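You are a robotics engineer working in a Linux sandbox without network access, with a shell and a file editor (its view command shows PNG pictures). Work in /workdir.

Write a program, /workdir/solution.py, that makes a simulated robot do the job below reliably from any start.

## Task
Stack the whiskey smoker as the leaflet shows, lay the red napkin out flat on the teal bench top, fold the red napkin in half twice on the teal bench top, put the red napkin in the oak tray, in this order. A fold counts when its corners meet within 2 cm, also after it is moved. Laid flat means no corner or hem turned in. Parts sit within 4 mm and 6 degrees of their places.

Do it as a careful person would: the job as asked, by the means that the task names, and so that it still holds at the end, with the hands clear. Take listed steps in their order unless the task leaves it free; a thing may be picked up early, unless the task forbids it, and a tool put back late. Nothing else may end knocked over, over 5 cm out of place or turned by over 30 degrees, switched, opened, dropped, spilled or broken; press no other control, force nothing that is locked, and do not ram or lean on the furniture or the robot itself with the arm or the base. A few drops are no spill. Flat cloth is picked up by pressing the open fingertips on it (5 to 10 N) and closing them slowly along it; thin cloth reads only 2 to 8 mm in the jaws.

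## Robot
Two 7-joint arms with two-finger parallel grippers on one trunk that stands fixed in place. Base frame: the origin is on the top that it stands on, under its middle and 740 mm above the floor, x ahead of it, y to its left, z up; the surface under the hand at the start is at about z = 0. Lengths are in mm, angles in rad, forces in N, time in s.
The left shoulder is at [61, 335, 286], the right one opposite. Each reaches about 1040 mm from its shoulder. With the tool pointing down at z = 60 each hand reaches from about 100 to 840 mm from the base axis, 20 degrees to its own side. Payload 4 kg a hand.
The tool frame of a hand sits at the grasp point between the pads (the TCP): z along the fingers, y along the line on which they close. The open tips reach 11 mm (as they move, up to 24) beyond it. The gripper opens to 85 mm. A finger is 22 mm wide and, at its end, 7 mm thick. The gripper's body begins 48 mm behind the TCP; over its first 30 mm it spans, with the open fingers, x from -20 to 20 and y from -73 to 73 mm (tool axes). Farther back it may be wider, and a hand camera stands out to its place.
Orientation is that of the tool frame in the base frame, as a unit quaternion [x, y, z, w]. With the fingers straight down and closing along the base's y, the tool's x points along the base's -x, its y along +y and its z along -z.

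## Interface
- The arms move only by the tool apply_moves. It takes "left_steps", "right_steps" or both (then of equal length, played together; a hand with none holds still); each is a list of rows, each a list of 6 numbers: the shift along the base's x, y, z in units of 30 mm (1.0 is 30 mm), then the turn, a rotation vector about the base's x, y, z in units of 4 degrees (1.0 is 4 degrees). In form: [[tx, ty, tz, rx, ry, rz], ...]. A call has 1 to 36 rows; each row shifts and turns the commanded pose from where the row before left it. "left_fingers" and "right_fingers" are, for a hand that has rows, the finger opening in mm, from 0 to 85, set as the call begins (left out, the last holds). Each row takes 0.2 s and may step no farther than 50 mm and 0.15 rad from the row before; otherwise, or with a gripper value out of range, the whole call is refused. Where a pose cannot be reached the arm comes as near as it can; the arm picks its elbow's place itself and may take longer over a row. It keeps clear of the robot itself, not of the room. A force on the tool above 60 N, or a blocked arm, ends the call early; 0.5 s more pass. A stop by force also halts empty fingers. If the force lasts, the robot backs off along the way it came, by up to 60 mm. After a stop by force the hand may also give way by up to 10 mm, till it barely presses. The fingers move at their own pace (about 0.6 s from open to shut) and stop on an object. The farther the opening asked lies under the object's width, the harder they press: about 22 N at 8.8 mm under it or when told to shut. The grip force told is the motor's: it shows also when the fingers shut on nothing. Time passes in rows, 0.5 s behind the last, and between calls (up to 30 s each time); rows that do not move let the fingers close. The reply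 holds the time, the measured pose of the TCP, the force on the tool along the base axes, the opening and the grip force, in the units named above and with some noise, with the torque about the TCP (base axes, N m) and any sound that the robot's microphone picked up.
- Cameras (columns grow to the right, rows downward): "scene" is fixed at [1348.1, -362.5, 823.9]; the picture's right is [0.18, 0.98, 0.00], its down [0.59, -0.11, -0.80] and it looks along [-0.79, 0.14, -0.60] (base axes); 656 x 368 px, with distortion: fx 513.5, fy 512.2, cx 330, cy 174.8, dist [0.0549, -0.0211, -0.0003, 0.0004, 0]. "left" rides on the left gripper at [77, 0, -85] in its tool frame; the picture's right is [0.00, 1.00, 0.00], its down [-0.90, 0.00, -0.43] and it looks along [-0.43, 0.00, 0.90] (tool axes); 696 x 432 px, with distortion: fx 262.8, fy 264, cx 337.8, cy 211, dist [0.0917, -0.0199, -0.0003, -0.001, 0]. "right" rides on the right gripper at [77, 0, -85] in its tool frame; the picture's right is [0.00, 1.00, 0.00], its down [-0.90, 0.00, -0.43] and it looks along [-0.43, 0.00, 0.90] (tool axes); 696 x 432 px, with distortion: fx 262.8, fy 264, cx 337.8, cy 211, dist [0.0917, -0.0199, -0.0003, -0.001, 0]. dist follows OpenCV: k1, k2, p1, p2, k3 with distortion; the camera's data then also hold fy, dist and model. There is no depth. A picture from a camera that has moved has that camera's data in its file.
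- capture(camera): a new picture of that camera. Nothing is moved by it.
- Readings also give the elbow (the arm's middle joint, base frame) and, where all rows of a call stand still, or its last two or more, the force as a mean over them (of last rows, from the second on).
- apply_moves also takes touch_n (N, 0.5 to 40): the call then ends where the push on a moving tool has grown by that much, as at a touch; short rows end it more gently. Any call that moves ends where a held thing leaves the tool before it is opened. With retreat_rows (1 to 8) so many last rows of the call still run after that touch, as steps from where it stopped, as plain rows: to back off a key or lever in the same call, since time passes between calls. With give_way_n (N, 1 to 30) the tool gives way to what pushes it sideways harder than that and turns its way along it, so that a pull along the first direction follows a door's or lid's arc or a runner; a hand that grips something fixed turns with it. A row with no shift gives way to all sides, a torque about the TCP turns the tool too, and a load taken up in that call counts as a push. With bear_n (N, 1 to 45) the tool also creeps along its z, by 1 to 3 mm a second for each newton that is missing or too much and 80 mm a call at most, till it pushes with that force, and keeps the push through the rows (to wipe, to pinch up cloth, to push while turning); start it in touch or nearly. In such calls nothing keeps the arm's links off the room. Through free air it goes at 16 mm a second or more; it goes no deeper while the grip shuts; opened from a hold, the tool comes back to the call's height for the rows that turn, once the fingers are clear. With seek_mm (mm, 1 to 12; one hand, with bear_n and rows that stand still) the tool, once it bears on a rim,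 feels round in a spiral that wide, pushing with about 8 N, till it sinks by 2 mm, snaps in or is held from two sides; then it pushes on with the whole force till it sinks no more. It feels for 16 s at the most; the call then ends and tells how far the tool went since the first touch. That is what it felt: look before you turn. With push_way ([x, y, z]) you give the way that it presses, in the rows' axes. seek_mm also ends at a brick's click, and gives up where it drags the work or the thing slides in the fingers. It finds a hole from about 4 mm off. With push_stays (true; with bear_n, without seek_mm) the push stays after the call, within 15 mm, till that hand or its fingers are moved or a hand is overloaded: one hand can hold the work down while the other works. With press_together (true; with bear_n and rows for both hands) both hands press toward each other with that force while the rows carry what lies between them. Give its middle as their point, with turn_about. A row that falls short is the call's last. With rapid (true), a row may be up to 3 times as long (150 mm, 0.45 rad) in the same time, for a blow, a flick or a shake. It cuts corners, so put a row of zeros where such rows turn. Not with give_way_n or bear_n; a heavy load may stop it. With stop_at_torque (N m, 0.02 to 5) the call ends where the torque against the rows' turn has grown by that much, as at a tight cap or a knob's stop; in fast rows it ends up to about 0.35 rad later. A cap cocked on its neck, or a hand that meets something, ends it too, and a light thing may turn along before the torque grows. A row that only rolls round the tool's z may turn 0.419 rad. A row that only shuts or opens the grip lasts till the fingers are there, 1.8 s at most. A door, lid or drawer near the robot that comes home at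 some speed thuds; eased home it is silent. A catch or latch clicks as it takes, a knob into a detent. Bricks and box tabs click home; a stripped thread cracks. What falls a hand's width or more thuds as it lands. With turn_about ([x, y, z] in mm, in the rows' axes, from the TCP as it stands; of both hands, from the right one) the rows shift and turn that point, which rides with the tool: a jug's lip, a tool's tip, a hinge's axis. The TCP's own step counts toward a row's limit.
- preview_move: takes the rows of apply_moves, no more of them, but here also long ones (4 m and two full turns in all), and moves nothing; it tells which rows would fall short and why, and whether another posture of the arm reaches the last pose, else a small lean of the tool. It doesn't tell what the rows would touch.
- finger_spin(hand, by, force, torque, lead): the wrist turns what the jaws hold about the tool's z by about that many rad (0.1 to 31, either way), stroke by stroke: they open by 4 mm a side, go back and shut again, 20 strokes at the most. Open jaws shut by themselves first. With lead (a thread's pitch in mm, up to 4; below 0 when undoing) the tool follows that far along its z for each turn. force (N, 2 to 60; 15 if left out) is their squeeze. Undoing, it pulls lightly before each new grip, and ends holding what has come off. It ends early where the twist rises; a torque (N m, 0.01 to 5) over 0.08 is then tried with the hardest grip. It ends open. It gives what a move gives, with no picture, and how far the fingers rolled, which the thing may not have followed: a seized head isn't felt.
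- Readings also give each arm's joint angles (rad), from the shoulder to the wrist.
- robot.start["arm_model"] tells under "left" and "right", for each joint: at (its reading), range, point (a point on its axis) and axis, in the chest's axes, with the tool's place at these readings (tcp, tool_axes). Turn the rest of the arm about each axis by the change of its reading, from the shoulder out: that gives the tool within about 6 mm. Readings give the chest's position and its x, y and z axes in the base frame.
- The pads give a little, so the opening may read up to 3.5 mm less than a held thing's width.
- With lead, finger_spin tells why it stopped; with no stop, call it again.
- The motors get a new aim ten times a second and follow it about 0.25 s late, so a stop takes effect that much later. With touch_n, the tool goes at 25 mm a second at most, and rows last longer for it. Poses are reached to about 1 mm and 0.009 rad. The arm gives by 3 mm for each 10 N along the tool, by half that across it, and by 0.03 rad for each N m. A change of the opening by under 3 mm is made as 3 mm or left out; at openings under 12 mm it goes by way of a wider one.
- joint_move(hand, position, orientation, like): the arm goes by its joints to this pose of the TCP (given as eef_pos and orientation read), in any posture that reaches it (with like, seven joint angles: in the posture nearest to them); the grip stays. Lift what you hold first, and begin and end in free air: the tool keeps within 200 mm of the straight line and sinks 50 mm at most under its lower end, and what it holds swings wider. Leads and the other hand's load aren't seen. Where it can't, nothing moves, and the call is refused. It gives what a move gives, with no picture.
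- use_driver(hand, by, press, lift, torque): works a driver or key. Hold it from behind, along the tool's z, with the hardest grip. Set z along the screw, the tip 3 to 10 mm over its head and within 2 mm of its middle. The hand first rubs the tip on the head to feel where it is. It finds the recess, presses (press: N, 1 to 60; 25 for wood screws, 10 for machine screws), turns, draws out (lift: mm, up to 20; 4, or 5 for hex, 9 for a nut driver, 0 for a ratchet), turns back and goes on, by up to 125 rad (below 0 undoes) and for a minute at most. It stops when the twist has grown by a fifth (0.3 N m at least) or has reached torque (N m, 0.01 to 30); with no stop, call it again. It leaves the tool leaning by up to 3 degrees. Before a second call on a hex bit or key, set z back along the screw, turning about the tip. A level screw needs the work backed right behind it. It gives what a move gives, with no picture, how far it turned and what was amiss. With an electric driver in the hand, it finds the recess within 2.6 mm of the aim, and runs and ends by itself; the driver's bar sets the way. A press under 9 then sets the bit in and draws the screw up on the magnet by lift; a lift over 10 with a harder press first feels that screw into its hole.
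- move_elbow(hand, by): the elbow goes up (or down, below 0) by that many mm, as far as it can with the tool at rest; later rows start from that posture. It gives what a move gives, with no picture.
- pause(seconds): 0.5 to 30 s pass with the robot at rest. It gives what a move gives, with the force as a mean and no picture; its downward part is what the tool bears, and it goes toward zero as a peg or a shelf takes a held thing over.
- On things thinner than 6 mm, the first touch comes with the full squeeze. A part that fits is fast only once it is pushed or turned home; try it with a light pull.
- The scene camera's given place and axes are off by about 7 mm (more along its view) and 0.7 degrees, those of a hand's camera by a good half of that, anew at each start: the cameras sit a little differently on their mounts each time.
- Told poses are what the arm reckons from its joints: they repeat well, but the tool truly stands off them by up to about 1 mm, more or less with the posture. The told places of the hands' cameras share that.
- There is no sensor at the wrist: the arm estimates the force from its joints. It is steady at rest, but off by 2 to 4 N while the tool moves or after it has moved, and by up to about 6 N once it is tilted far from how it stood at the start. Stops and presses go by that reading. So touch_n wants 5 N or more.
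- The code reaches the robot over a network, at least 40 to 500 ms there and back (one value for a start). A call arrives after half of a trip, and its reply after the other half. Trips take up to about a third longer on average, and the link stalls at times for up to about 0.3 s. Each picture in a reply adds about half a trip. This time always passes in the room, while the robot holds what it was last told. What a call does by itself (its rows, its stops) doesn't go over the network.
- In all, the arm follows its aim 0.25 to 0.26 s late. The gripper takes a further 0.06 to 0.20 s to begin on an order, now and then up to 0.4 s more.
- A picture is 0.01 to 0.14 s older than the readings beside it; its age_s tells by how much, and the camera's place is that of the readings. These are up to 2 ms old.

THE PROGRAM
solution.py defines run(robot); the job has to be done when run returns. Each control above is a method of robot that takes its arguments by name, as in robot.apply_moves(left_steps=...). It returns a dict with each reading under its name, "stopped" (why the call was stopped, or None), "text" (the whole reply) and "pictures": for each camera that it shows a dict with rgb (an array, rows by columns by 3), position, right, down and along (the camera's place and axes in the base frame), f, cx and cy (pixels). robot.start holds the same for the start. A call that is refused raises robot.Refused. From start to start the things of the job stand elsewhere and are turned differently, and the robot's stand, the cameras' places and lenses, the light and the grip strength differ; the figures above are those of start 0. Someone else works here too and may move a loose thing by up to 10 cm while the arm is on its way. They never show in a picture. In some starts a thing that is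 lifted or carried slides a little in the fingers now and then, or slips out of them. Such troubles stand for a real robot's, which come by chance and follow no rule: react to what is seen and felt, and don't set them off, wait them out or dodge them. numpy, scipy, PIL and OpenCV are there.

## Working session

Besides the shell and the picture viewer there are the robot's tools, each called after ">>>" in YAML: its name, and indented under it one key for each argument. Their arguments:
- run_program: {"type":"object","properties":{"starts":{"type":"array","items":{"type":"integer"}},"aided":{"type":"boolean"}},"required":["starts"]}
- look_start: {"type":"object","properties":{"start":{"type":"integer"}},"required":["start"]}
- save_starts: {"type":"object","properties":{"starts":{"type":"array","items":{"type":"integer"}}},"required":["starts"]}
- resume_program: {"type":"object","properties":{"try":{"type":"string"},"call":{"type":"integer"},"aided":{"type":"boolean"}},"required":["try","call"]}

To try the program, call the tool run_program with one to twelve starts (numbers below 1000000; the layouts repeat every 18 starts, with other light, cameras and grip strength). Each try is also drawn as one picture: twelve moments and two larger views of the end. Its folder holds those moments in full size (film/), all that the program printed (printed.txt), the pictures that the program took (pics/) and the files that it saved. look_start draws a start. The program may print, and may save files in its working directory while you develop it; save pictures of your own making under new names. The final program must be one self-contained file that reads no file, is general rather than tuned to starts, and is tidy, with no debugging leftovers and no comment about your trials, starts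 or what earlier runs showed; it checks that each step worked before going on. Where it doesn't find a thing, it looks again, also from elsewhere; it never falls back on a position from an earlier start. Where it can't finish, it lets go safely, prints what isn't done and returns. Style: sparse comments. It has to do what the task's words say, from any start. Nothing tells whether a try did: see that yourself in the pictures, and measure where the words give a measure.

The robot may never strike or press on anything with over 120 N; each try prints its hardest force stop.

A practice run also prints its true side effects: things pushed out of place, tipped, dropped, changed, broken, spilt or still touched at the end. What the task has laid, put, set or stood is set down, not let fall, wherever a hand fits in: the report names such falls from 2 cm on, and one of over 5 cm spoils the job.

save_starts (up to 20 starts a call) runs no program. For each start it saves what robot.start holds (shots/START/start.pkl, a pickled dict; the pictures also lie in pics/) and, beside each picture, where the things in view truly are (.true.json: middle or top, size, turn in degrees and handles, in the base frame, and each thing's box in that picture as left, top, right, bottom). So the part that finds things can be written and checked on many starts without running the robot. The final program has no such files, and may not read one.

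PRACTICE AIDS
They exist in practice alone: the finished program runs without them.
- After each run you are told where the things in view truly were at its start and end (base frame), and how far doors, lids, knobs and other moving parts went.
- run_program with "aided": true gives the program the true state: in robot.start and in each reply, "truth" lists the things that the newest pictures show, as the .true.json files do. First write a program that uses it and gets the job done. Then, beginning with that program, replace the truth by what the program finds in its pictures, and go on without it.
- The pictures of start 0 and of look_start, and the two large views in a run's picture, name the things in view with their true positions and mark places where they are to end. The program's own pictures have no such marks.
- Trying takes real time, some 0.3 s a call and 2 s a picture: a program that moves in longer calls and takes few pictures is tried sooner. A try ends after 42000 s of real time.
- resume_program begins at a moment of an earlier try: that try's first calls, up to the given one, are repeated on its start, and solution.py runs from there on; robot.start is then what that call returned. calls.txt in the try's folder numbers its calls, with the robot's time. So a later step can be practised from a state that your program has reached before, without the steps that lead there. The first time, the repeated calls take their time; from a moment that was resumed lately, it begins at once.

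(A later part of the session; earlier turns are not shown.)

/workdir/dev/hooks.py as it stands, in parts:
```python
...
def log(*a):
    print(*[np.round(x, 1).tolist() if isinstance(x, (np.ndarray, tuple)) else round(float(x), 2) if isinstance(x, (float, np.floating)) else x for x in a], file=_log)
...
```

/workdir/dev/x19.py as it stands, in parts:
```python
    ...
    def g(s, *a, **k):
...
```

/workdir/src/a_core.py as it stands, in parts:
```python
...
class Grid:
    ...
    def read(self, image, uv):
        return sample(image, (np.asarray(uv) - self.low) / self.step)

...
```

View /workdir/view/a.png

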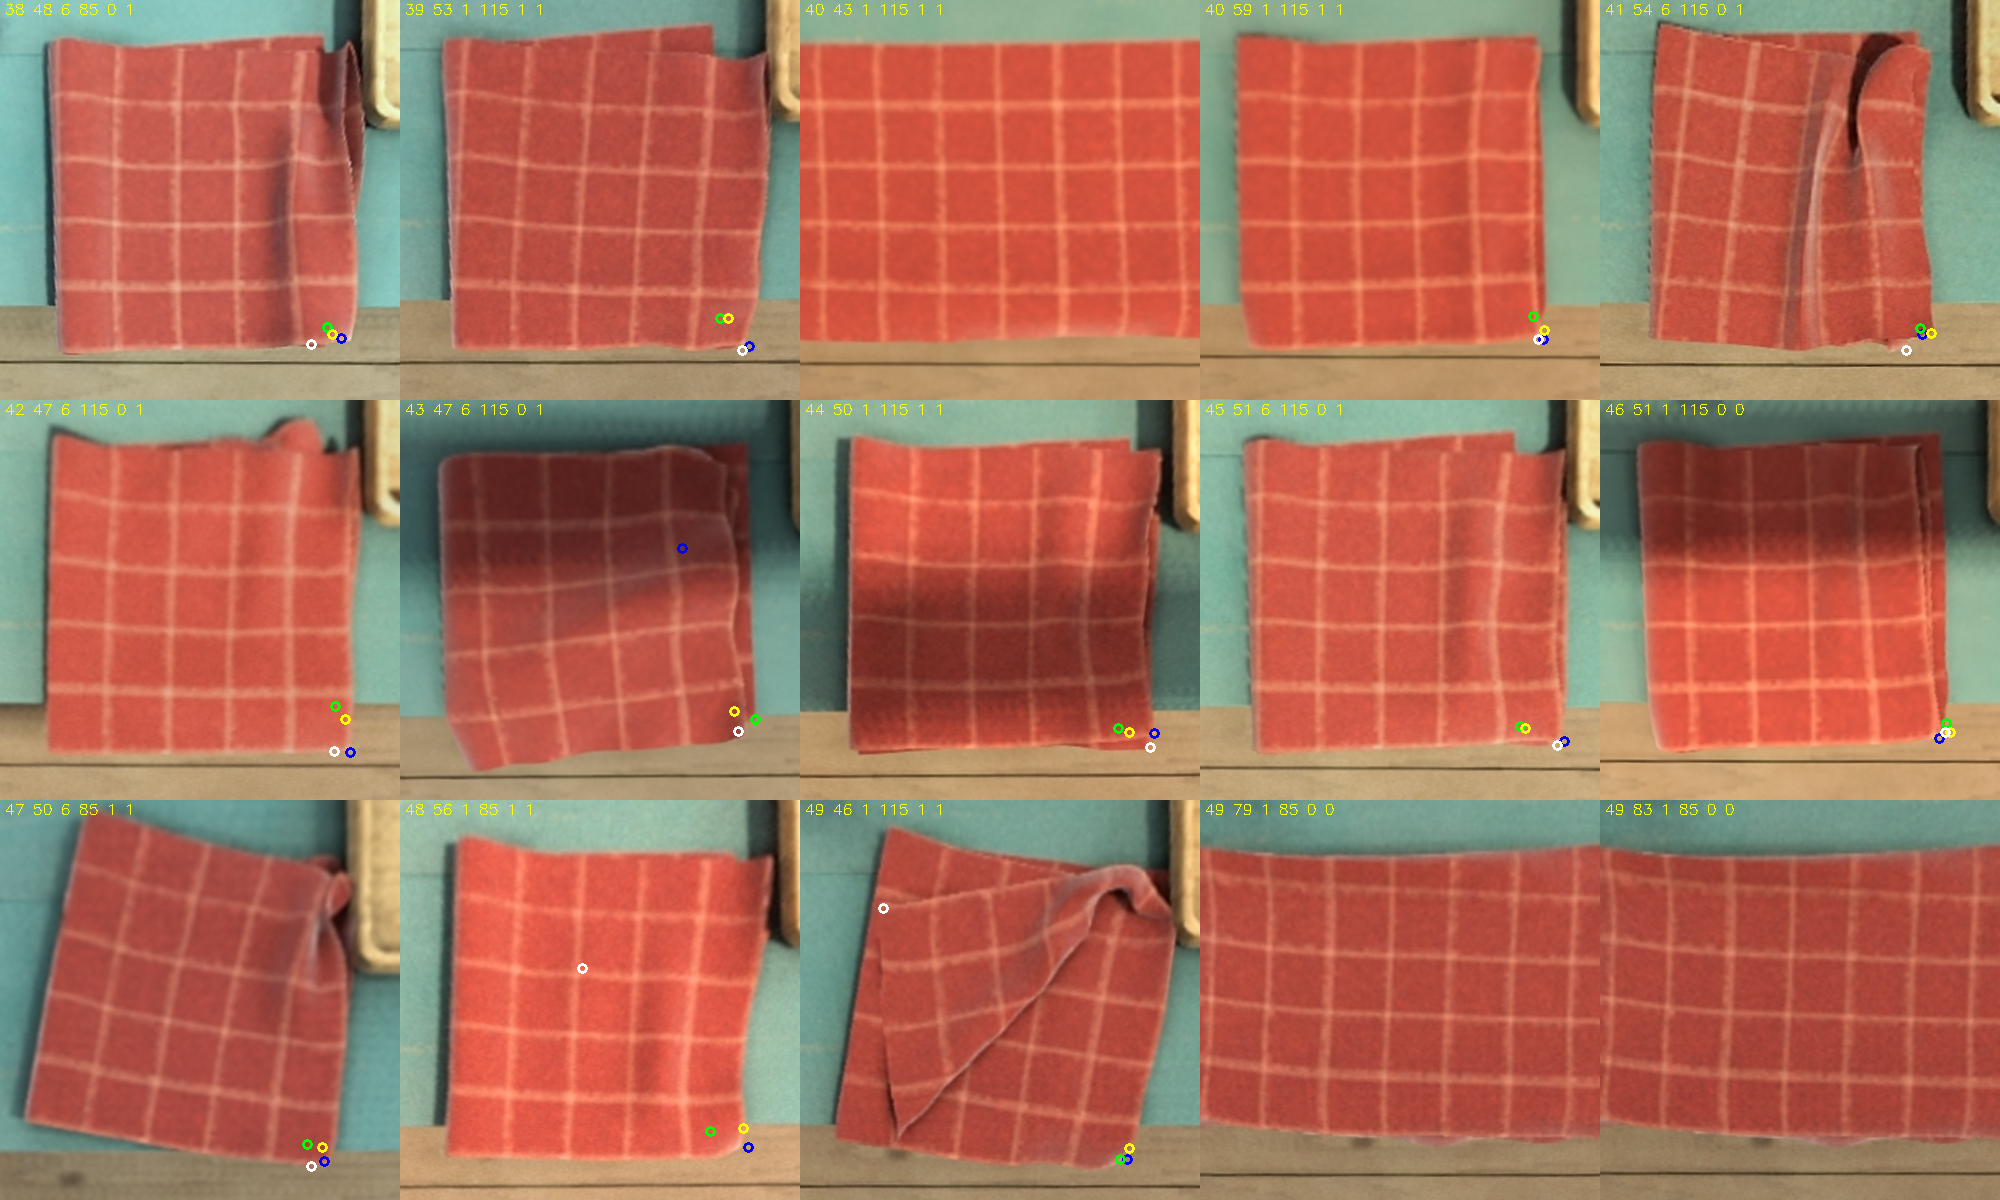

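```bash
cd /workdir/runs && for d in 046_*; do echo == $d; grep -n -A14 '^> grip_hems' $d/log.txt | grep -E 'RES grip_hems|> grip_hems| w[0-9]\.[0-9] g' | awk '{$1="";print}' | cut -c1-150 | grep -E 'grip_hems|g[12][0-9]' | uniq | head -8; done
```

```text
== 046_start38
 grip_hems -147.32 116 62 -175
 #170 t325 l(-137.5 217.3 13.4 h116 p0 r62 s-175) w2.0 g24 Fz3
 #171 t326 l(-137.5 217.3 13.4 h116 p0 r62 s-175) w2.0 g24 Fz3
 grip_hems [[-150, 205, 5], [177, 202, -6], [176, 206, -7], [-147, 209, 8]] top 12.0 max 327 s 35
 #177 t336 r(-120.6 51.2 25.2 h180 p0 r-0 s0) w2.7 g20 Fz5
 #178 t337 r(-120.4 51.0 25.2 h180 p0 r-0 s0) w2.7 g24 Fz3
 grip_hems 178.6 105 70
 #202 t378 l(184.9 217.0 12.2 h105 p-0 r70 s-0) w2.7 g24 Fz5
== 046_start39
 grip_hems -152.49 116 62 -175
 grip_hems [[-151, 204, 6], [174, 193, -14], [179, 199, -12], [-144, 207, 9]] top 18.0 max 331 s 38
 grip_hems 175.58 105 70
 grip_hems [[188, 220, 15], [172, 201, 6], [176, 203, 7], [186, 219, 14]] top 17.0 max 26 s 54
== 046_start40
 grip_hems -151.7 116 62 -175
 grip_hems [[-148, 194, 2], [177, 200, -9], [182, 204, -4], [-147, 203, 7]] top 10.0 max 330 s 38
 #193 t361 r(-125.8 49.4 25.4 h180 p0 r0 s0) w0.0 g26 Fz3
 grip_hems -150.64 116 62 -175
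 grip_hems [[-147, 202, 7], [176, 201, -8], [180, 204, -2], [-149, 206, 10]] top 17.0 max 329 s 44
 grip_hems 165.95 105 70
 grip_hems [[177, 212, 11], [171, 193, 3], [182, 206, 8], [174, 210, 10]] top 14.0 max 22 s 60
== 046_start41
 grip_hems -149.79 116 62 -175
 grip_hems [[177, 203, 0], [175, 200, 0], [-151, 199, 6], [-148, 205, 10]] top 13.0 max 328 s 41
 grip_hems 166.24 105 70
 grip_hems [[173, 205, 8], [173, 202, 6], [178, 206, 9], [163, 215, 11]] top 28.0 max 18 s 55
== 046_start42
 grip_hems -144.25 116 62 -175
 #162 t303 l(-135.1 216.8 14.1 h116 p0 r62 s-175) w2.0 g24 Fz-1
 #163 t304 l(-135.2 217.0 14.5 h116 p0 r62 s-175) w2.0 g24 Fz-0
 grip_hems [[-146, 203, 6], [180, 195, 0], [185, 204, -4], [-139, 206, 8]] top 16.0 max 332 s 34
 #170 t314 r(-114.4 48.3 25.5 h180 p0 r0 s0) w2.5 g23 Fz3
 grip_hems 173.76 105 70
 #194 t355 l(179.3 216.4 12.5 h105 p-0 r70 s0) w2.8 g25 Fz5
 #195 t357 l(179.4 216.4 12.5 h105 p-0 r70 s0) w2.8 g24 Fz5
== 046_start43
 grip_hems -153.3 116 62 -175
 #152 t249 l(-143.7 217.5 15.2 h116 p0 r62 s-175) w1.6 g22 Fz0
 #153 t250 l(-143.8 217.2 14.4 h116 p0 r62 s-175) w1.6 g21 Fz0
 grip_hems [[-136, 211, 12], [182, 193, 1], [169, 191, -31], [-151, 204, 6]] top 17.0 max 333 s 34
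 #160 t258 r(-125.8 50.5 25.7 h180 p1 r0 s0) w1.6 g22 Fz2
 grip_hems 165.43 105 70
 #185 t292 l(172.0 216.8 12.0 h105 p0 r70 s-0) w1.6 g22 Fz4
 #186 t293 l(171.9 216.7 11.9 h105 p0 r70 s-0) w1.6 g22 Fz4
== 046_start44
 grip_hems -155.56 116 62 -175
 grip_hems [[-153, 200, 6], [170, 194, -13], [180, 200, -13], [-149, 208, 11]] top 15.0 max 334 s 35
 grip_hems 169.39 105 70
 grip_hems [[189, 204, 9], [169, 201, 6], [178, 204, 8], [187, 210, 11]] top 17.0 max 21 s 51
== 046_start45
 grip_hems -149.26 116 62 -175
 #187 t329 l(-139.4 217.5 14.4 h116 p0 r62 s-175) w2.0 g20 Fz2
 #188 t330 l(-139.5 217.3 14.6 h116 p0 r62 s-175) w2.0 g20 Fz2
 grip_hems [[-153, 206, 6], [174, 190, -14], [178, 203, -11], [-149, 208, 8]] top 13.0 max 331 s 38
 #195 t338 r(-122.6 50.2 25.1 h180 p0 r-0 s0) w2.9 g20 Fz2
 grip_hems 181.75 105 70
 #219 t376 l(187.2 217.4 12.8 h105 p0 r70 s-0) w2.3 g20 Fz1
 #220 t377 l(187.1 217.3 12.7 h105 p0 r71 s-0) w2.3 g20 Fz1
== 046_start46
 grip_hems -155.01 116 62 -175
 #180 t341 l(-144.8 216.5 13.8 h116 p0 r62 s-175) w1.6 g23 Fz1
 #181 t343 l(-144.8 216.5 13.8 h116 p0 r62 s-175) w1.6 g23 Fz1
 grip_hems [[-145, 202, 7], [174, 201, -7], [176, 206, -5], [-143, 204, 9]] top 20.0 max 322 s 38
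 #188 t353 r(-122.3 48.6 25.4 h180 p0 r0 s0) w1.6 g24 Fz3
 grip_hems 158.49 105 70
 #212 t395 l(164.5 217.6 11.6 h105 p-0 r70 s0) w3.1 g23 Fz2
 #213 t396 l(164.5 217.6 11.6 h105 p-0 r70 s0) w3.1 g24 Fz2
== 046_start47
 grip_hems -144.03 116 62 -175
 grip_hems [[-144, 202, 6], [182, 182, 1], [192, 181, 1], [-134, 204, 9]] top 14.0 max 337 s 35
 grip_hems 176.02 105 70
 grip_hems [[187, 199, 6], [178, 187, 0], [185, 189, 0], [179, 201, 6]] top 22.0 max 16 s 51
== 046_start48
 grip_hems -152.47 116 62 -175
 grip_hems [[-149, 200, 7], [172, 190, -11], [192, 184, 1], [-135, 205, 11]] top 15.0 max 341 s 41
 grip_hems 167.49 105 70
 grip_hems [[192, 203, 8], [166, 189, 1], [188, 190, 4], [99, 101, 2]] top 20.0 max 138 s 57
== 046_start49
 grip_hems -155.71 116 62 -175
 grip_hems [[-143, 209, 11], [176, 204, -11], [181, 195, -15], [-142, 194, 0]] top 14.0 max 325 s 31
 grip_hems 158.97 105 70
 grip_hems [[176, 219, 15], [171, 214, 12], [176, 208, 11], [40, 71, 14]] top 23.0 max 200 s 47
 grip_hems -158.27 116 62 -175
 #351 t595 l(-148.7 216.9 14.3 h116 p-0 r62 s-175) w0.0 g18 Fz2
 #352 t596 l(-148.7 216.9 14.4 h116 p-0 r62 s-175) w0.0 g18 Fz2
 grip_hems [[173, 207, -6], [-160, 182, 1], [-145, 201, -31], [181, 199, -8]] top 16.0 max 341 s 76
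```

```bash
cd /workdir/runs && sed -n '/^FLAT/,/^RUN/p' 046_start46/log.txt | cut -c1-220
```

```text
FLAT call 162
VARIANT 13 1 115 0 0
> first_fold
 #163 t302 l(141.1 -9.7 60.1 h91 p-0 r0 s0) w45.2 g0 Fz0 r(-160.9 -2.4 59.6 h271 p-0 r-0 s0) w45.2 g0 Fz2  
 #164 t303 l(140.6 -10.5 25.3 h91 p0 r0 s0) w45.2 g0 Fz0  
 #165 t304 l(140.3 -10.8 22.9 h91 p0 r0 s0) w45.6 g0 Fz7 {'bear_n': 8} 
 #166 t306 r(-161.5 -1.7 26.1 h271 p-0 r-0 s0) w45.2 g0 Fz1  
 #167 t307 r(-162.0 -1.2 22.8 h271 p-0 r0 s0) w45.6 g0 Fz5 {'bear_n': 8} 
 #168 t309 l(139.9 -10.4 25.6 h91 p1 r0 s0) w3.5 g3 Fz6 r(-161.8 -1.2 25.4 h270 p-0 r0 s0) w4.3 g2 Fz5  
 #169 t310 l(140.4 -10.9 25.5 h91 p0 r0 s0) w2.0 g24 Fz3 r(-161.8 -1.5 25.3 h270 p-0 r0 s0) w2.0 g24 Fz3  
 #170 t316 l(165.0 56.7 32.8 h90 p-0 r-0 s0) w2.0 g24 Fz1 r(-140.5 55.8 33.5 h270 p0 r0 s0) w2.0 g24 Fz1  
 #171 t318 l(164.4 57.0 26.0 h90 p-0 r-0 s0) w2.0 g24 Fz4 r(-140.4 56.8 25.9 h270 p0 r0 s0) w2.0 g24 Fz5  
 #172 t319 l(164.6 41.5 24.9 h90 p0 r-1 s0) w32.4 g1 Fz3 r(-139.2 42.1 24.9 h270 p0 r-0 s0) w32.4 g1 Fz5  
 #173 t320 l(165.4 41.1 62.3 h90 p0 r-0 s0) w32.0 g0 Fz1 r(-140.0 39.9 61.6 h270 p0 r-0 s0) w32.0 g0 Fz1  
 #174 t323 l(164.9 48.1 34.4 h90 p0 r-0 s0) w0.0 g18 Fz1 r(-140.3 46.9 34.3 h270 p0 r0 s0) w0.0 g19 Fz-2  
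 #175 t324 l(164.4 48.2 110.3 h90 p0 r-0 s0) w0.0 g19 Fz-1 r(-140.8 47.7 110.6 h270 p0 r0 s0) w0.0 g19 Fz2  
< first_fold True
 #176 t329 l(11.7 104.8 239.6 h180 p0 r-0 s0) w85.0 g0 Fz1 r(-229.6 -60.8 329.8 h135 p0 r0 s0) w0.0 g19 Fz1  
  look left v037 inspect
  cloth v037 area 0.49 whole 1 (178 42 f0.7) (164 203 f3.7) (55 204 f12.5) (39 206 f9.7) (-154 178 f5.3) (-151 40 f0.3)
  NAP [[-150, 202, -2], [174, 201, -7], [176, 206, -5], [-146, 206, -2]] open 0.49 top 15.0
box [332, 168, 26] [([179.0, 41.0], 3), ([174.0, 206.0], 8), ([-156.0, 200.0], 16), ([-152.0, 39.0], 2)]
> second_fold [[-151.9, 39.0], [178.7, 40.9]] [[-156.0, 200.1], [173.8, 205.6]]
> grip_hems -155.01 116 62 -175
 #178 t337 l(-148.6 244.8 5.1 h121 p0 r61 s-172) w44.5 g0 Fz1  
 #179 t340 l(-149.7 206.1 31.8 h116 p0 r61 s-175) w44.5 g0 Fz1  
 #180 t341 l(-144.8 216.5 13.8 h116 p0 r62 s-175) w1.6 g23 Fz1  
 #181 t343 l(-144.8 216.5 13.8 h116 p0 r62 s-175) w1.6 g23 Fz1  
RES grip_hems [[-145, 202, 7], [174, 201, -7], [176, 206, -5], [-143, 204, 9]] top 20.0 max 322 s 38
  look left v039 g
< grip_hems [-155.0, 197.3]
 #184 t348 r(-145.0 46.2 61.1 h179 p-0 r-0 s0) w45.6 g0 Fz-0  
 #185 t349 r(-144.5 48.1 25.9 h180 p-0 r-0 s0) w45.6 g0 Fz0  
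 #186 t350 r(-144.7 48.1 22.6 h180 p-0 r-0 s0) w46.0 g1 Fz8 {'bear_n': 8} 
 #187 t352 r(-122.3 49.2 25.7 h180 p0 r0 s0) w4.3 g1 Fz3  
 #188 t353 r(-122.3 48.6 25.4 h180 p0 r0 s0) w1.6 g24 Fz3  
RES gather [[-145, 201, 7], [172, 201, -3], [173, 206, -2], [-142, 204, 9]] top 15.0 max 318 s 40
  look right v041 g
 #191 t361 l(168.1 219.7 23.1 h76 p-0 r62 s0) w1.6 g24 Fz1 r(159.3 50.1 31.6 h180 p-0 r25 s0) w1.6 g24 Fz1  
RES second_fold [[167, 206, 16], [173, 201, -3], [175, 205, -2], [160, 209, 19]] top 22.0 max 26 s 42
  look right v043 g
  look left v044 g
 #195 t364 r(159.2 49.1 30.8 h180 p-0 r25 s0) w17.6 g0 Fz-0  
 #196 t366 r(189.2 50.2 62.1 h180 p-0 r25 s0) w17.6 g0 Fz1  
RES second_fold [[167, 206, 17], [174, 201, -4], [175, 205, -3], [160, 209, 19]] top 20.0 max 28 s 45
  look right v046 g
 #199 t369 r(179.9 50.5 89.8 h179 p-0 r-0 s0) w17.6 g0 Fz2  
RES second_fold [[167, 206, 17], [174, 201, -4], [175, 205, -3], [160, 209, 19]] top 20.0 max 28 s 47
  look right v048 g
> drop_hems
 #202 t371 l(167.5 221.1 27.4 h76 p0 r62 s-0) w14.4 g0 Fz0  
 #203 t373 l(157.7 259.5 53.5 h76 p0 r62 s-0) w14.4 g0 Fz1  
 #204 t376 l(157.0 260.7 159.6 h110 p0 r0 s0) w14.4 g0 Fz0  
RES drop_hems [[169, 209, 6], [174, 201, -5], [176, 206, -2], [173, 206, 6]] top 15.0 max 15 s 49
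< second_fold True
 #206 t381 l(248.8 -30.4 330.3 h90 p-5 r0 s0) w85.0 g0 Fz1 r(-230.5 -60.5 330.0 h135 p0 r0 s0) w17.6 g0 Fz0  
  look left v050 look_at_tray
 #208 t385 l(93.1 104.5 240.1 h180 p-0 r-0 s0) w85.0 g0 Fz0 r(-230.0 -59.3 330.1 h135 p0 r0 s0) w17.6 g0 Fz1  
  look left v051 inspect
  cloth v051 area 0.25 whole 1 (170 40 f0.4) (171 205 f2.3) (17 215 f1.5) (6 47 f2.7)
  NAP [[169, 209, 6], [174, 201, -5], [176, 206, -2], [173, 206, 6]] open 0.26 top 15.0
box [168, 168, 26] [([170.0, 40.0], 3), ([173.0, 209.0], 7), ([12.0, 214.0], 6), ([2.0, 47.0], 3)]
> stow [[12.1, 214.0], [173.5, 209.1]]
> grip_hems 158.49 105 70
 #210 t391 l(163.1 248.7 2.9 h105 p0 r70 s0) w44.1 g0 Fz1  
 #211 t393 l(161.8 208.9 31.0 h105 p0 r70 s-0) w44.1 g0 Fz-1  
 #212 t395 l(164.5 217.6 11.6 h105 p-0 r70 s0) w3.1 g23 Fz2  
 #213 t396 l(164.5 217.6 11.6 h105 p-0 r70 s0) w3.1 g24 Fz2  
RES grip_hems [[169, 210, 11], [175, 202, 7], [177, 206, 9], [174, 206, 9]] top 15.0 max 11 s 52
  look left v053 g
< grip_hems [158.5, 195.3]
 #216 t404 l(394.5 -107.7 42.8 h179 p9 r-10 s0) w3.1 g24 Fz4  
RES stow [[396, -111, 35], [399, -121, 29], [398, -120, 29], [398, -117, 30]] top 37.0 max 12 s 54
  look left v055 g
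 #219 t406 l(393.6 -107.4 41.5 h179 p9 r-10 s0) w16.4 g0 Fz1  
 #220 t408 l(405.6 -107.8 120.6 h179 p9 r-10 s0) w16.4 g0 Fz0  
RES stow [[420, -111, 18], [422, -122, 7], [421, -122, 10], [418, -119, 18]] top 22.0 max 16 s 56
  look left v057 g
< stow True
> in_tray
 #223 t413 l(247.4 -31.5 329.0 h90 p-5 r0 s0) w85.0 g0 Fz-0 r(-229.7 -60.1 330.7 h135 p-0 r-0 s0) w17.6 g0 Fz3  
  look left v058 look_at_tray
  cloth v058 area 0.24 whole 1 (413 -123 f5.8) (427 -93 f12.8) (434 13 f7.0) (260 42 f0.4) (258 -122 f0.3)
  NAP [[420, -111, 18], [422, -122, 7], [421, -122, 10], [418, -119, 18]] open 0.26 top 22.0
box [168, 168, 20] [([427.0, -124.0], 5), ([435.0, 32.0], 2), ([259.0, 42.0], 2), ([258.0, -122.0], 1)]
< in_tray True
RUN True
```

```bash
cd /workdir/runs && for d in 046_*; do python3 - $d <<'P'
import sys,re
L=open(sys.argv[1]+'/log.txt').read().split('\n'); out=[]; last=None
for l in L:
    m=re.findall(r'([lr])\([^)]*\) w([\d.]+)',l)
    if m: last=m
    if l.startswith('RES grip_hems'): out.append('hem%s'%last[0][1])
    if l.startswith('RES gather'): out.append('cre%s'%last[-1][1])
    if l.startswith('RES drop_hems'): out.append(l[14:l.index(' top')])
    if l.startswith('> stow'): out.append('STOW')
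print(sys.argv[1][-2:],' '.join(out))
P
done
```

```text
38 hem2.0 cre2.7 [[186, 209, 11], [179, 203, -6], [182, 207, -5], [170, 213, 21]] STOW hem2.7 [[419, 66, 12], [413, 61, 7], [412, 66, 7], [423, 66, 12]]
39 hem1.7 cre2.0 [[188, 215, -9], [173, 199, -6], [177, 199, -5], [185, 217, -10]] STOW hem2.3 [[415, 85, 9], [407, 67, 7], [408, 69, 7], [417, 86, 8]]
40 hem1.5 cre0.0 [[-147, 201, -4], [176, 201, -8], [180, 204, -2], [-149, 203, -5]] hem2.1 cre1.5 [[179, 209, 2], [174, 196, -13], [180, 204, -8], [177, 209, 2]] STOW hem3.3 [[416, 68, 25], [416, 56, 7], [423, 63, 21], [417, 65, 23]]
41 hem2.0 cre1.6 [[173, 205, -3], [173, 202, -3], [178, 205, 12], [165, 214, 2]] STOW hem3.6 [[411, 61, 8], [412, 60, 7], [417, 60, 12], [401, 70, 10]]
42 hem2.0 cre2.5 [[190, 218, -5], [182, 192, 0], [187, 199, 0], [181, 217, -5]] STOW hem2.8 [[416, 80, 8], [290, -19, 7], [414, 60, 7], [409, 80, 7]]
43 hem1.6 cre1.6 [[140, 99, 2], [180, 193, 1], [169, 189, -31], [171, 200, 13]] STOW hem1.6 [[177, 6, 1], [148, 31, 1], [177, 43, 14], [404, 55, 12]]
44 hem1.7 cre5.1 [[188, 203, 1], [168, 200, -10], [175, 202, -9], [186, 211, 2]] STOW hem2.7 [[422, 68, 11], [411, 67, 7], [417, 70, 7], [424, 74, 11]]
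45 hem2.0 cre2.9 [[197, 210, -2], [173, 201, -6], [176, 203, -6], [193, 212, -8]] STOW hem2.3 [[414, 72, 10], [399, 59, 7], [398, 63, 7], [414, 73, 7]]
46 hem1.6 cre1.6 [[169, 209, 6], [174, 201, -5], [176, 206, -2], [173, 206, 6]] STOW hem3.1
47 hem1.6 cre1.9 [[186, 195, 14], [177, 186, 1], [185, 188, 2], [179, 198, 12]] STOW hem1.9 [[410, 66, 7], [168, 47, 12], [184, 57, 11], [403, 70, 7]]
48 hem1.5 cre3.0 [[189, 200, -7], [169, 191, -11], [187, 189, 1], [99, 101, 2]] STOW hem1.9 [[428, 48, 19], [420, 44, 7], [434, 32, 11], [296, -72, 9]]
49 hem1.7 cre1.7 [[175, 210, -14], [171, 209, -13], [176, 203, -17], [40, 71, 14]] STOW hem2.9 [[424, 72, 11], [421, 70, 10], [427, 66, 7], [247, -103, 7]] hem0.0 [[173, 207, -6], [-160, 182, 1], [-145, 201, -31], [181, 199, -8]] hem0.0 [[173, 207, -6], [-159, 183, 1], [-145, 201, -30], [181, 199, -8]] hem0.0 [[173, 207, -6], [-159, 183, 1], [-145, 201, -30], [181, 199, -8]]
```

```bash
cd /workdir/runs && for d in 046_start38 046_start39 046_start40 046_start41 046_start42 046_start44 046_start45 046_start47; do echo == $d; sed -n '/^FLAT/,/^> stow/p' $d/log.txt | grep -E '^RES|^> second_fold' | cut -c1-120 | awk '!/^RES second_fold/ || !seen++' ; done
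```

```text
== 046_start38
> second_fold [[-149.7, 42.5], [179.1, 40.6]] [[-153.3, 208.3], [181.4, 203.8]]
RES grip_hems [[-150, 205, 5], [177, 202, -6], [176, 206, -7], [-147, 209, 8]] top 12.0 max 327 s 35
RES gather [[-150, 205, 5], [176, 201, -5], [175, 205, -6], [-147, 209, 8]] top 19.0 max 326 s 37
RES second_fold [[182, 201, 14], [180, 203, -1], [183, 207, 0], [174, 206, 17]] top 26.0 max 19 s 39
RES drop_hems [[186, 209, 11], [179, 203, -6], [182, 207, -5], [170, 213, 21]] top 25.0 max 30 s 46
== 046_start39
> second_fold [[-150.3, 40.2], [180.6, 40.8]] [[-153.5, 205.5], [181.2, 195.8]]
RES grip_hems [[-151, 204, 6], [174, 193, -14], [179, 199, -12], [-144, 207, 9]] top 18.0 max 331 s 38
RES gather [[-151, 204, 6], [172, 199, -6], [175, 199, -5], [-145, 207, 9]] top 20.0 max 326 s 40
RES second_fold [[182, 204, 14], [173, 201, -2], [177, 201, -1], [172, 209, 17]] top 30.0 max 21 s 42
RES iron [[182, 204, 14], [172, 201, -2], [177, 201, -1], [172, 209, 17]] top 25.0 max 20 s 49
RES drop_hems [[188, 215, -9], [173, 199, -6], [177, 199, -5], [185, 217, -10]] top 17.0 max 22 s 51
== 046_start40
> second_fold [[-155.0, 40.8], [180.6, 38.9]] [[-152.7, 192.8], [180.9, 203.9]]
RES grip_hems [[-148, 194, 2], [177, 200, -9], [182, 204, -4], [-147, 203, 7]] top 10.0 max 330 s 38
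RES gather [[-147, 193, 2], [176, 201, -7], [179, 204, -2], [-146, 203, 7]] top 12.0 max 326 s 40
RES drop_hems [[-147, 201, -4], [176, 201, -8], [180, 204, -2], [-149, 203, -5]] top 6.0 max 330 s 42
> second_fold [[-154.7, 41.0], [177.8, 38.9]] [[-151.6, 195.5], [179.6, 203.8]]
RES grip_hems [[-147, 202, 7], [176, 201, -8], [180, 204, -2], [-149, 206, 10]] top 17.0 max 329 s 44
RES gather [[-147, 201, 7], [176, 201, -8], [180, 204, -2], [-148, 205, 9]] top 16.0 max 328 s 46
RES second_fold [[180, 199, 12], [176, 201, -7], [180, 204, -2], [176, 204, 15]] top 22.0 max 22 s 48
RES iron [[179, 200, 12], [175, 197, -13], [180, 204, -8], [176, 205, 15]] top 21.0 max 29 s 55
RES drop_hems [[179, 209, 2], [174, 196, -13], [180, 204, -8], [177, 209, 2]] top 14.0 max 20 s 57
== 046_start41
> second_fold [[-157.8, 37.1], [177.2, 37.7]] [[-155.8, 198.0], [177.1, 199.5]]
RES grip_hems [[177, 203, 0], [175, 200, 0], [-151, 199, 6], [-148, 205, 10]] top 13.0 max 328 s 41
RES gather [[175, 199, 3], [174, 195, 2], [-152, 198, 6], [-148, 204, 10]] top 19.0 max 327 s 43
RES second_fold [[173, 201, 0], [173, 197, 0], [176, 198, 12], [169, 205, 16]] top 23.0 max 19 s 45
RES drop_hems [[173, 205, -3], [173, 202, -3], [178, 205, 12], [165, 214, 2]] top 29.0 max 19 s 52
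== 046_start42
> second_fold [[-144.8, 40.5], [180.4, 45.0]] [[-150.2, 202.0], [189.3, 204.6]]
RES grip_hems [[-146, 203, 6], [180, 195, 0], [185, 204, -4], [-139, 206, 8]] top 16.0 max 332 s 34
RES gather [[-146, 203, 6], [178, 193, 0], [182, 200, -2], [-139, 206, 9]] top 20.0 max 329 s 36
RES second_fold [[190, 206, 14], [181, 193, 1], [187, 200, 0], [177, 211, 17]] top 28.0 max 24 s 38
RES drop_hems [[190, 218, -5], [182, 192, 0], [187, 199, 0], [181, 217, -5]] top 19.0 max 27 s 45
== 046_start44
> second_fold [[-148.8, 43.1], [181.3, 41.1]] [[-156.6, 209.0], [181.4, 200.0]]
RES grip_hems [[-153, 200, 6], [170, 194, -13], [180, 200, -13], [-149, 208, 11]] top 15.0 max 334 s 35
RES gather [[-153, 199, 6], [168, 199, -9], [174, 201, -8], [-149, 208, 11]] top 20.0 max 327 s 37
RES second_fold [[182, 198, 11], [169, 199, -8], [175, 201, -7], [173, 208, 17]] top 24.0 max 27 s 39
RES iron [[181, 199, 12], [168, 201, -9], [174, 203, -9], [173, 209, 17]] top 24.0 max 28 s 46
RES drop_hems [[188, 203, 1], [168, 200, -10], [175, 202, -9], [186, 211, 2]] top 17.0 max 24 s 48
== 046_start45
> second_fold [[-152.4, 41.9], [180.6, 41.8]] [[-155.3, 207.1], [178.9, 195.0]]
RES grip_hems [[-153, 206, 6], [174, 190, -14], [178, 203, -11], [-149, 208, 8]] top 13.0 max 331 s 38
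RES gather [[-153, 206, 6], [170, 200, -7], [172, 202, -6], [-149, 208, 8]] top 19.0 max 326 s 40
RES second_fold [[181, 203, 14], [173, 202, -1], [176, 203, 0], [172, 207, 16]] top 25.0 max 18 s 42
RES drop_hems [[197, 210, -2], [173, 201, -6], [176, 203, -6], [193, 212, -8]] top 16.0 max 26 s 49
== 046_start47
> second_fold [[-151.3, 41.1], [181.6, 24.6]] [[-150.0, 202.6], [192.1, 180.4]]
RES grip_hems [[-144, 202, 6], [182, 182, 1], [192, 181, 1], [-134, 204, 9]] top 14.0 max 337 s 35
RES gather [[-145, 201, 6], [179, 180, 1], [187, 178, 1], [-133, 203, 9]] top 14.0 max 332 s 37
RES second_fold [[188, 185, 13], [179, 180, 1], [187, 178, 1], [173, 190, 18]] top 28.0 max 25 s 39
RES iron [[189, 186, 13], [177, 185, 1], [186, 184, 2], [173, 191, 18]] top 22.0 max 22 s 46
RES drop_hems [[186, 195, 14], [177, 186, 1], [185, 188, 2], [179, 198, 12]] top 22.0 max 18 s 48
```

```bash
cd /workdir/runs && for d in 046_*; do python3 - $d <<'P'
import sys,re
L=open(sys.argv[1]+'/log.txt').read().split('\n'); out=[]; last=None; on=False; seq=[]
for l in L:
    if l.startswith('FLAT'): on=True
    if l.startswith('RUN'): break
    if not on: continue
    if l.startswith('> '): seq.append('|'+l.split()[1][:5])
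    m=re.findall(r'l\([^)]*\) w([\d.]+) g(\d+)',l)
    if m and float(m[0][0])<8 and int(m[0][1])>10: seq.append(m[0][0])
print(sys.argv[1][-2:],' '.join(seq))
P
done; sed -n '/^> second_fold/,/^< second_fold/p' 046_start48/log.txt | cut -c1-170; sed -n '/^> second_fold/,/^< second_fold/p' 046_start49/log.txt | cut -c1-170 | head -24
```

```text
38 |first 2.0 2.0 2.0 0.0 0.0 |secon |grip_ 2.0 2.0 2.0 |drop_ |stow |grip_ 2.7 2.7 2.7 2.7 |drop_ |in_tr
39 |first 2.0 2.0 2.0 0.0 0.0 |secon |grip_ 1.7 1.7 1.7 |drop_ |stow |grip_ 2.3 2.3 2.3 2.3 |drop_ |in_tr
40 |first 2.1 2.1 2.1 0.0 0.0 |secon |grip_ 1.5 1.5 |relea |drop_ |relea |secon |grip_ 2.1 2.1 1.5 |drop_ |stow |grip_ 3.3 3.3 2.7 2.7 |drop_ |in_tr
41 |first 2.0 2.0 2.0 0.0 0.0 |secon |grip_ 2.0 2.0 2.0 2.0 |drop_ |stow |grip_ 3.6 3.6 3.6 3.6 |drop_ |in_tr
42 |first 2.0 2.0 2.0 0.0 0.0 |secon |grip_ 2.0 2.0 2.0 |drop_ |stow |grip_ 2.8 2.8 2.8 2.5 |drop_ |in_tr
43 |first 1.9 1.9 1.9 1.9 0.0 0.0 |secon |grip_ 1.6 1.6 1.6 1.6 |drop_ |stow |grip_ 1.6 1.6 1.6 1.6 |drop_ |in_tr
44 |first 2.0 2.0 2.0 2.0 0.0 0.0 |secon |grip_ 1.7 1.7 1.7 |drop_ |stow |grip_ 2.7 2.7 2.4 2.4 |drop_ |in_tr
45 |first 0.0 0.0 |secon |grip_ 2.0 2.0 2.0 |drop_ |stow |grip_ 2.3 2.3 2.3 2.3 |drop_ |in_tr
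46 |first 2.0 2.0 2.0 0.0 0.0 |secon |grip_ 1.6 1.6 1.6 |drop_ |stow |grip_ 3.1 3.1 3.1 |in_tr
47 |first 1.9 1.9 1.9 0.0 0.0 |secon |grip_ 1.6 1.6 1.6 |drop_ |stow |grip_ 1.9 1.9 1.6 1.6 |drop_ |in_tr
48 |first 2.3 0.0 0.0 |secon |grip_ 1.5 1.5 1.1 |drop_ |stow |grip_ 1.9 1.9 1.9 1.9 |drop_ |in_tr
49 |first 2.0 2.0 2.0 2.0 0.0 0.0 |secon |grip_ 1.7 1.7 1.7 1.7 |drop_ |stow |grip_ 2.9 2.9 2.3 2.3 |drop_ |in_tr
> second_fold [[-150.7, 39.5], [191.7, 38.6]] [[-153.5, 201.7], [190.8, 196.1]]
> grip_hems -152.47 116 62 -175
 #193 t379 l(-146.2 245.1 3.3 h121 p-0 r61 s-172) w44.8 g0 Fz3  
 #194 t382 l(-147.1 205.4 33.6 h116 p0 r62 s-175) w44.8 g0 Fz3  
 #195 t383 l(-146.7 206.3 30.9 h116 p0 r62 s-175) w44.8 g0 Fz3  
 #196 t385 l(-143.3 216.5 15.7 h117 p0 r62 s-174) w1.5 g35 Fz6  
 #197 t386 l(-143.3 216.5 15.7 h117 p0 r62 s-174) w1.5 g35 Fz6  
RES grip_hems [[-149, 200, 7], [172, 190, -11], [192, 184, 1], [-135, 205, 11]] top 15.0 max 341 s 41
  look left v042 g
< grip_hems [-152.5, 197.3]
 #200 t392 r(-143.7 48.0 61.2 h180 p0 r0 s0) w45.6 g0 Fz-0  
 #201 t393 r(-142.8 47.9 25.5 h180 p0 r-0 s0) w45.6 g0 Fz-1  
 #202 t394 r(-143.4 48.5 23.0 h180 p0 r-0 s0) w46.0 g1 Fz6 {'bear_n': 8} 
 #203 t397 r(-121.0 49.0 25.6 h180 p1 r0 s0) w9.1 g0 Fz6  
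 #204 t398 r(-120.2 49.0 25.7 h180 p0 r-0 s0) w3.0 g35 Fz4  
RES gather [[-149, 200, 6], [169, 189, -11], [186, 187, 1], [-134, 172, 2]] top 29.0 max 335 s 43
  look right v044 g
 #207 t406 l(185.3 217.4 21.9 h76 p0 r63 s0) w1.1 g35 Fz4 r(170.9 47.4 29.5 h180 p-0 r25 s0) w3.0 g34 Fz-1  
RES second_fold [[186, 200, 14], [169, 189, -11], [186, 188, 1], [97, 101, 2]] top 28.0 max 134 s 45
  look right v046 g
  look left v047 g
 #211 t410 r(170.9 47.2 30.0 h180 p-0 r25 s0) w17.9 g0 Fz-0  
 #212 t412 r(202.7 47.5 61.9 h180 p0 r25 s0) w17.9 g0 Fz-1  
RES second_fold [[185, 201, 14], [169, 190, -11], [186, 189, 0], [98, 100, 2]] top 27.0 max 134 s 48
  look right v049 g
 #215 t416 r(190.5 48.5 89.2 h180 p-0 r0 s0) w17.9 g0 Fz-1  
RES second_fold [[185, 201, 14], [169, 190, -11], [186, 189, 0], [98, 100, 2]] top 27.0 max 134 s 50
  look right v051 g
 #218 t421 r(183.5 50.6 44.8 h180 p0 r-0 s0) w0.0 g27 Fz-1  
 #219 t422 r(183.8 50.5 110.5 h180 p0 r-0 s0) w0.0 g27 Fz-2  
RES iron [[185, 201, 14], [169, 190, -11], [186, 189, 0], [99, 101, 2]] top 21.0 max 133 s 52
  look right v053 g
> drop_hems
 #222 t425 l(185.4 217.6 26.1 h76 p0 r62 s0) w14.4 g0 Fz3  
 #223 t427 l(175.6 257.2 51.7 h76 p0 r62 s0) w14.4 g0 Fz2  
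 #224 t430 l(176.8 256.2 160.4 h110 p0 r0 s0) w14.4 g0 Fz2  
RES drop_hems [[189, 200, -7], [169, 191, -11], [187, 189, 1], [99, 101, 2]] top 20.0 max 134 s 54
< second_fold True
> second_fold [[-148.9, 43.5], [179.7, 40.9]] [[-156.7, 208.4], [181.2, 205.7]]
> grip_hems -155.71 116 62 -175
 #140 t257 l(-150.1 243.4 4.3 h120 p0 r61 s-173) w44.4 g0 Fz1  
 #141 t259 l(-150.6 206.2 32.5 h116 p0 r62 s-175) w44.4 g0 Fz-0  
 #142 t260 l(-145.8 216.8 14.1 h116 p0 r62 s-175) w1.7 g31 Fz1  
 #143 t262 l(-145.9 216.8 14.2 h116 p0 r62 s-175) w1.7 g30 Fz1  
RES grip_hems [[-143, 209, 11], [176, 204, -11], [181, 195, -15], [-142, 194, 0]] top 14.0 max 325 s 31
  look left v032 g
< grip_hems [-155.7, 197.3]
 #146 t266 r(-140.5 52.1 61.3 h180 p0 r0 s0) w45.5 g0 Fz-1  
 #147 t266 r(-141.7 50.9 26.3 h180 p0 r0 s0) w45.5 g0 Fz-1  
 #148 t268 r(-142.2 52.1 23.0 h180 p0 r-0 s0) w46.1 g2 Fz7 {'bear_n': 8} 
 #149 t269 r(-121.2 52.7 25.7 h180 p0 r0 s0) w3.5 g0 Fz7  
 #150 t270 r(-120.5 52.2 25.8 h180 p0 r0 s0) w1.7 g31 Fz4  
RES gather [[-143, 209, 11], [173, 204, -7], [178, 200, -10], [-142, 194, 0]] top 15.0 max 321 s 33
  look right v034 g
 #153 t278 l(174.8 216.0 22.9 h76 p-0 r62 s-0) w1.7 g30 Fz2 r(163.2 48.0 28.3 h180 p-1 r24 s0) w1.7 g31 Fz1  
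 #154 t279 l(174.8 216.2 24.4 h76 p-0 r62 s0) w1.7 g31 Fz2 r(161.0 49.6 31.3 h180 p0 r25 s0) w1.7 g31 Fz1  
RES second_fold [[170, 209, 22], [173, 203, -10], [177, 196, -15], [3, 94, 1]] top 29.0 max 204 s 35
  look right v036 g
  look left v037 g
 #158 t281 r(161.3 50.1 31.7 h180 p0 r25 s0) w18.3 g0 Fz1  
 #159 t282 r(191.8 49.4 62.5 h181 p-0 r25 s0) w18.3 g0 Fz-2  
RES second_fold [[170, 209, 22], [173, 203, -10], [176, 197, -15], [2, 95, 1]] top 30.0 max 204 s 38
```

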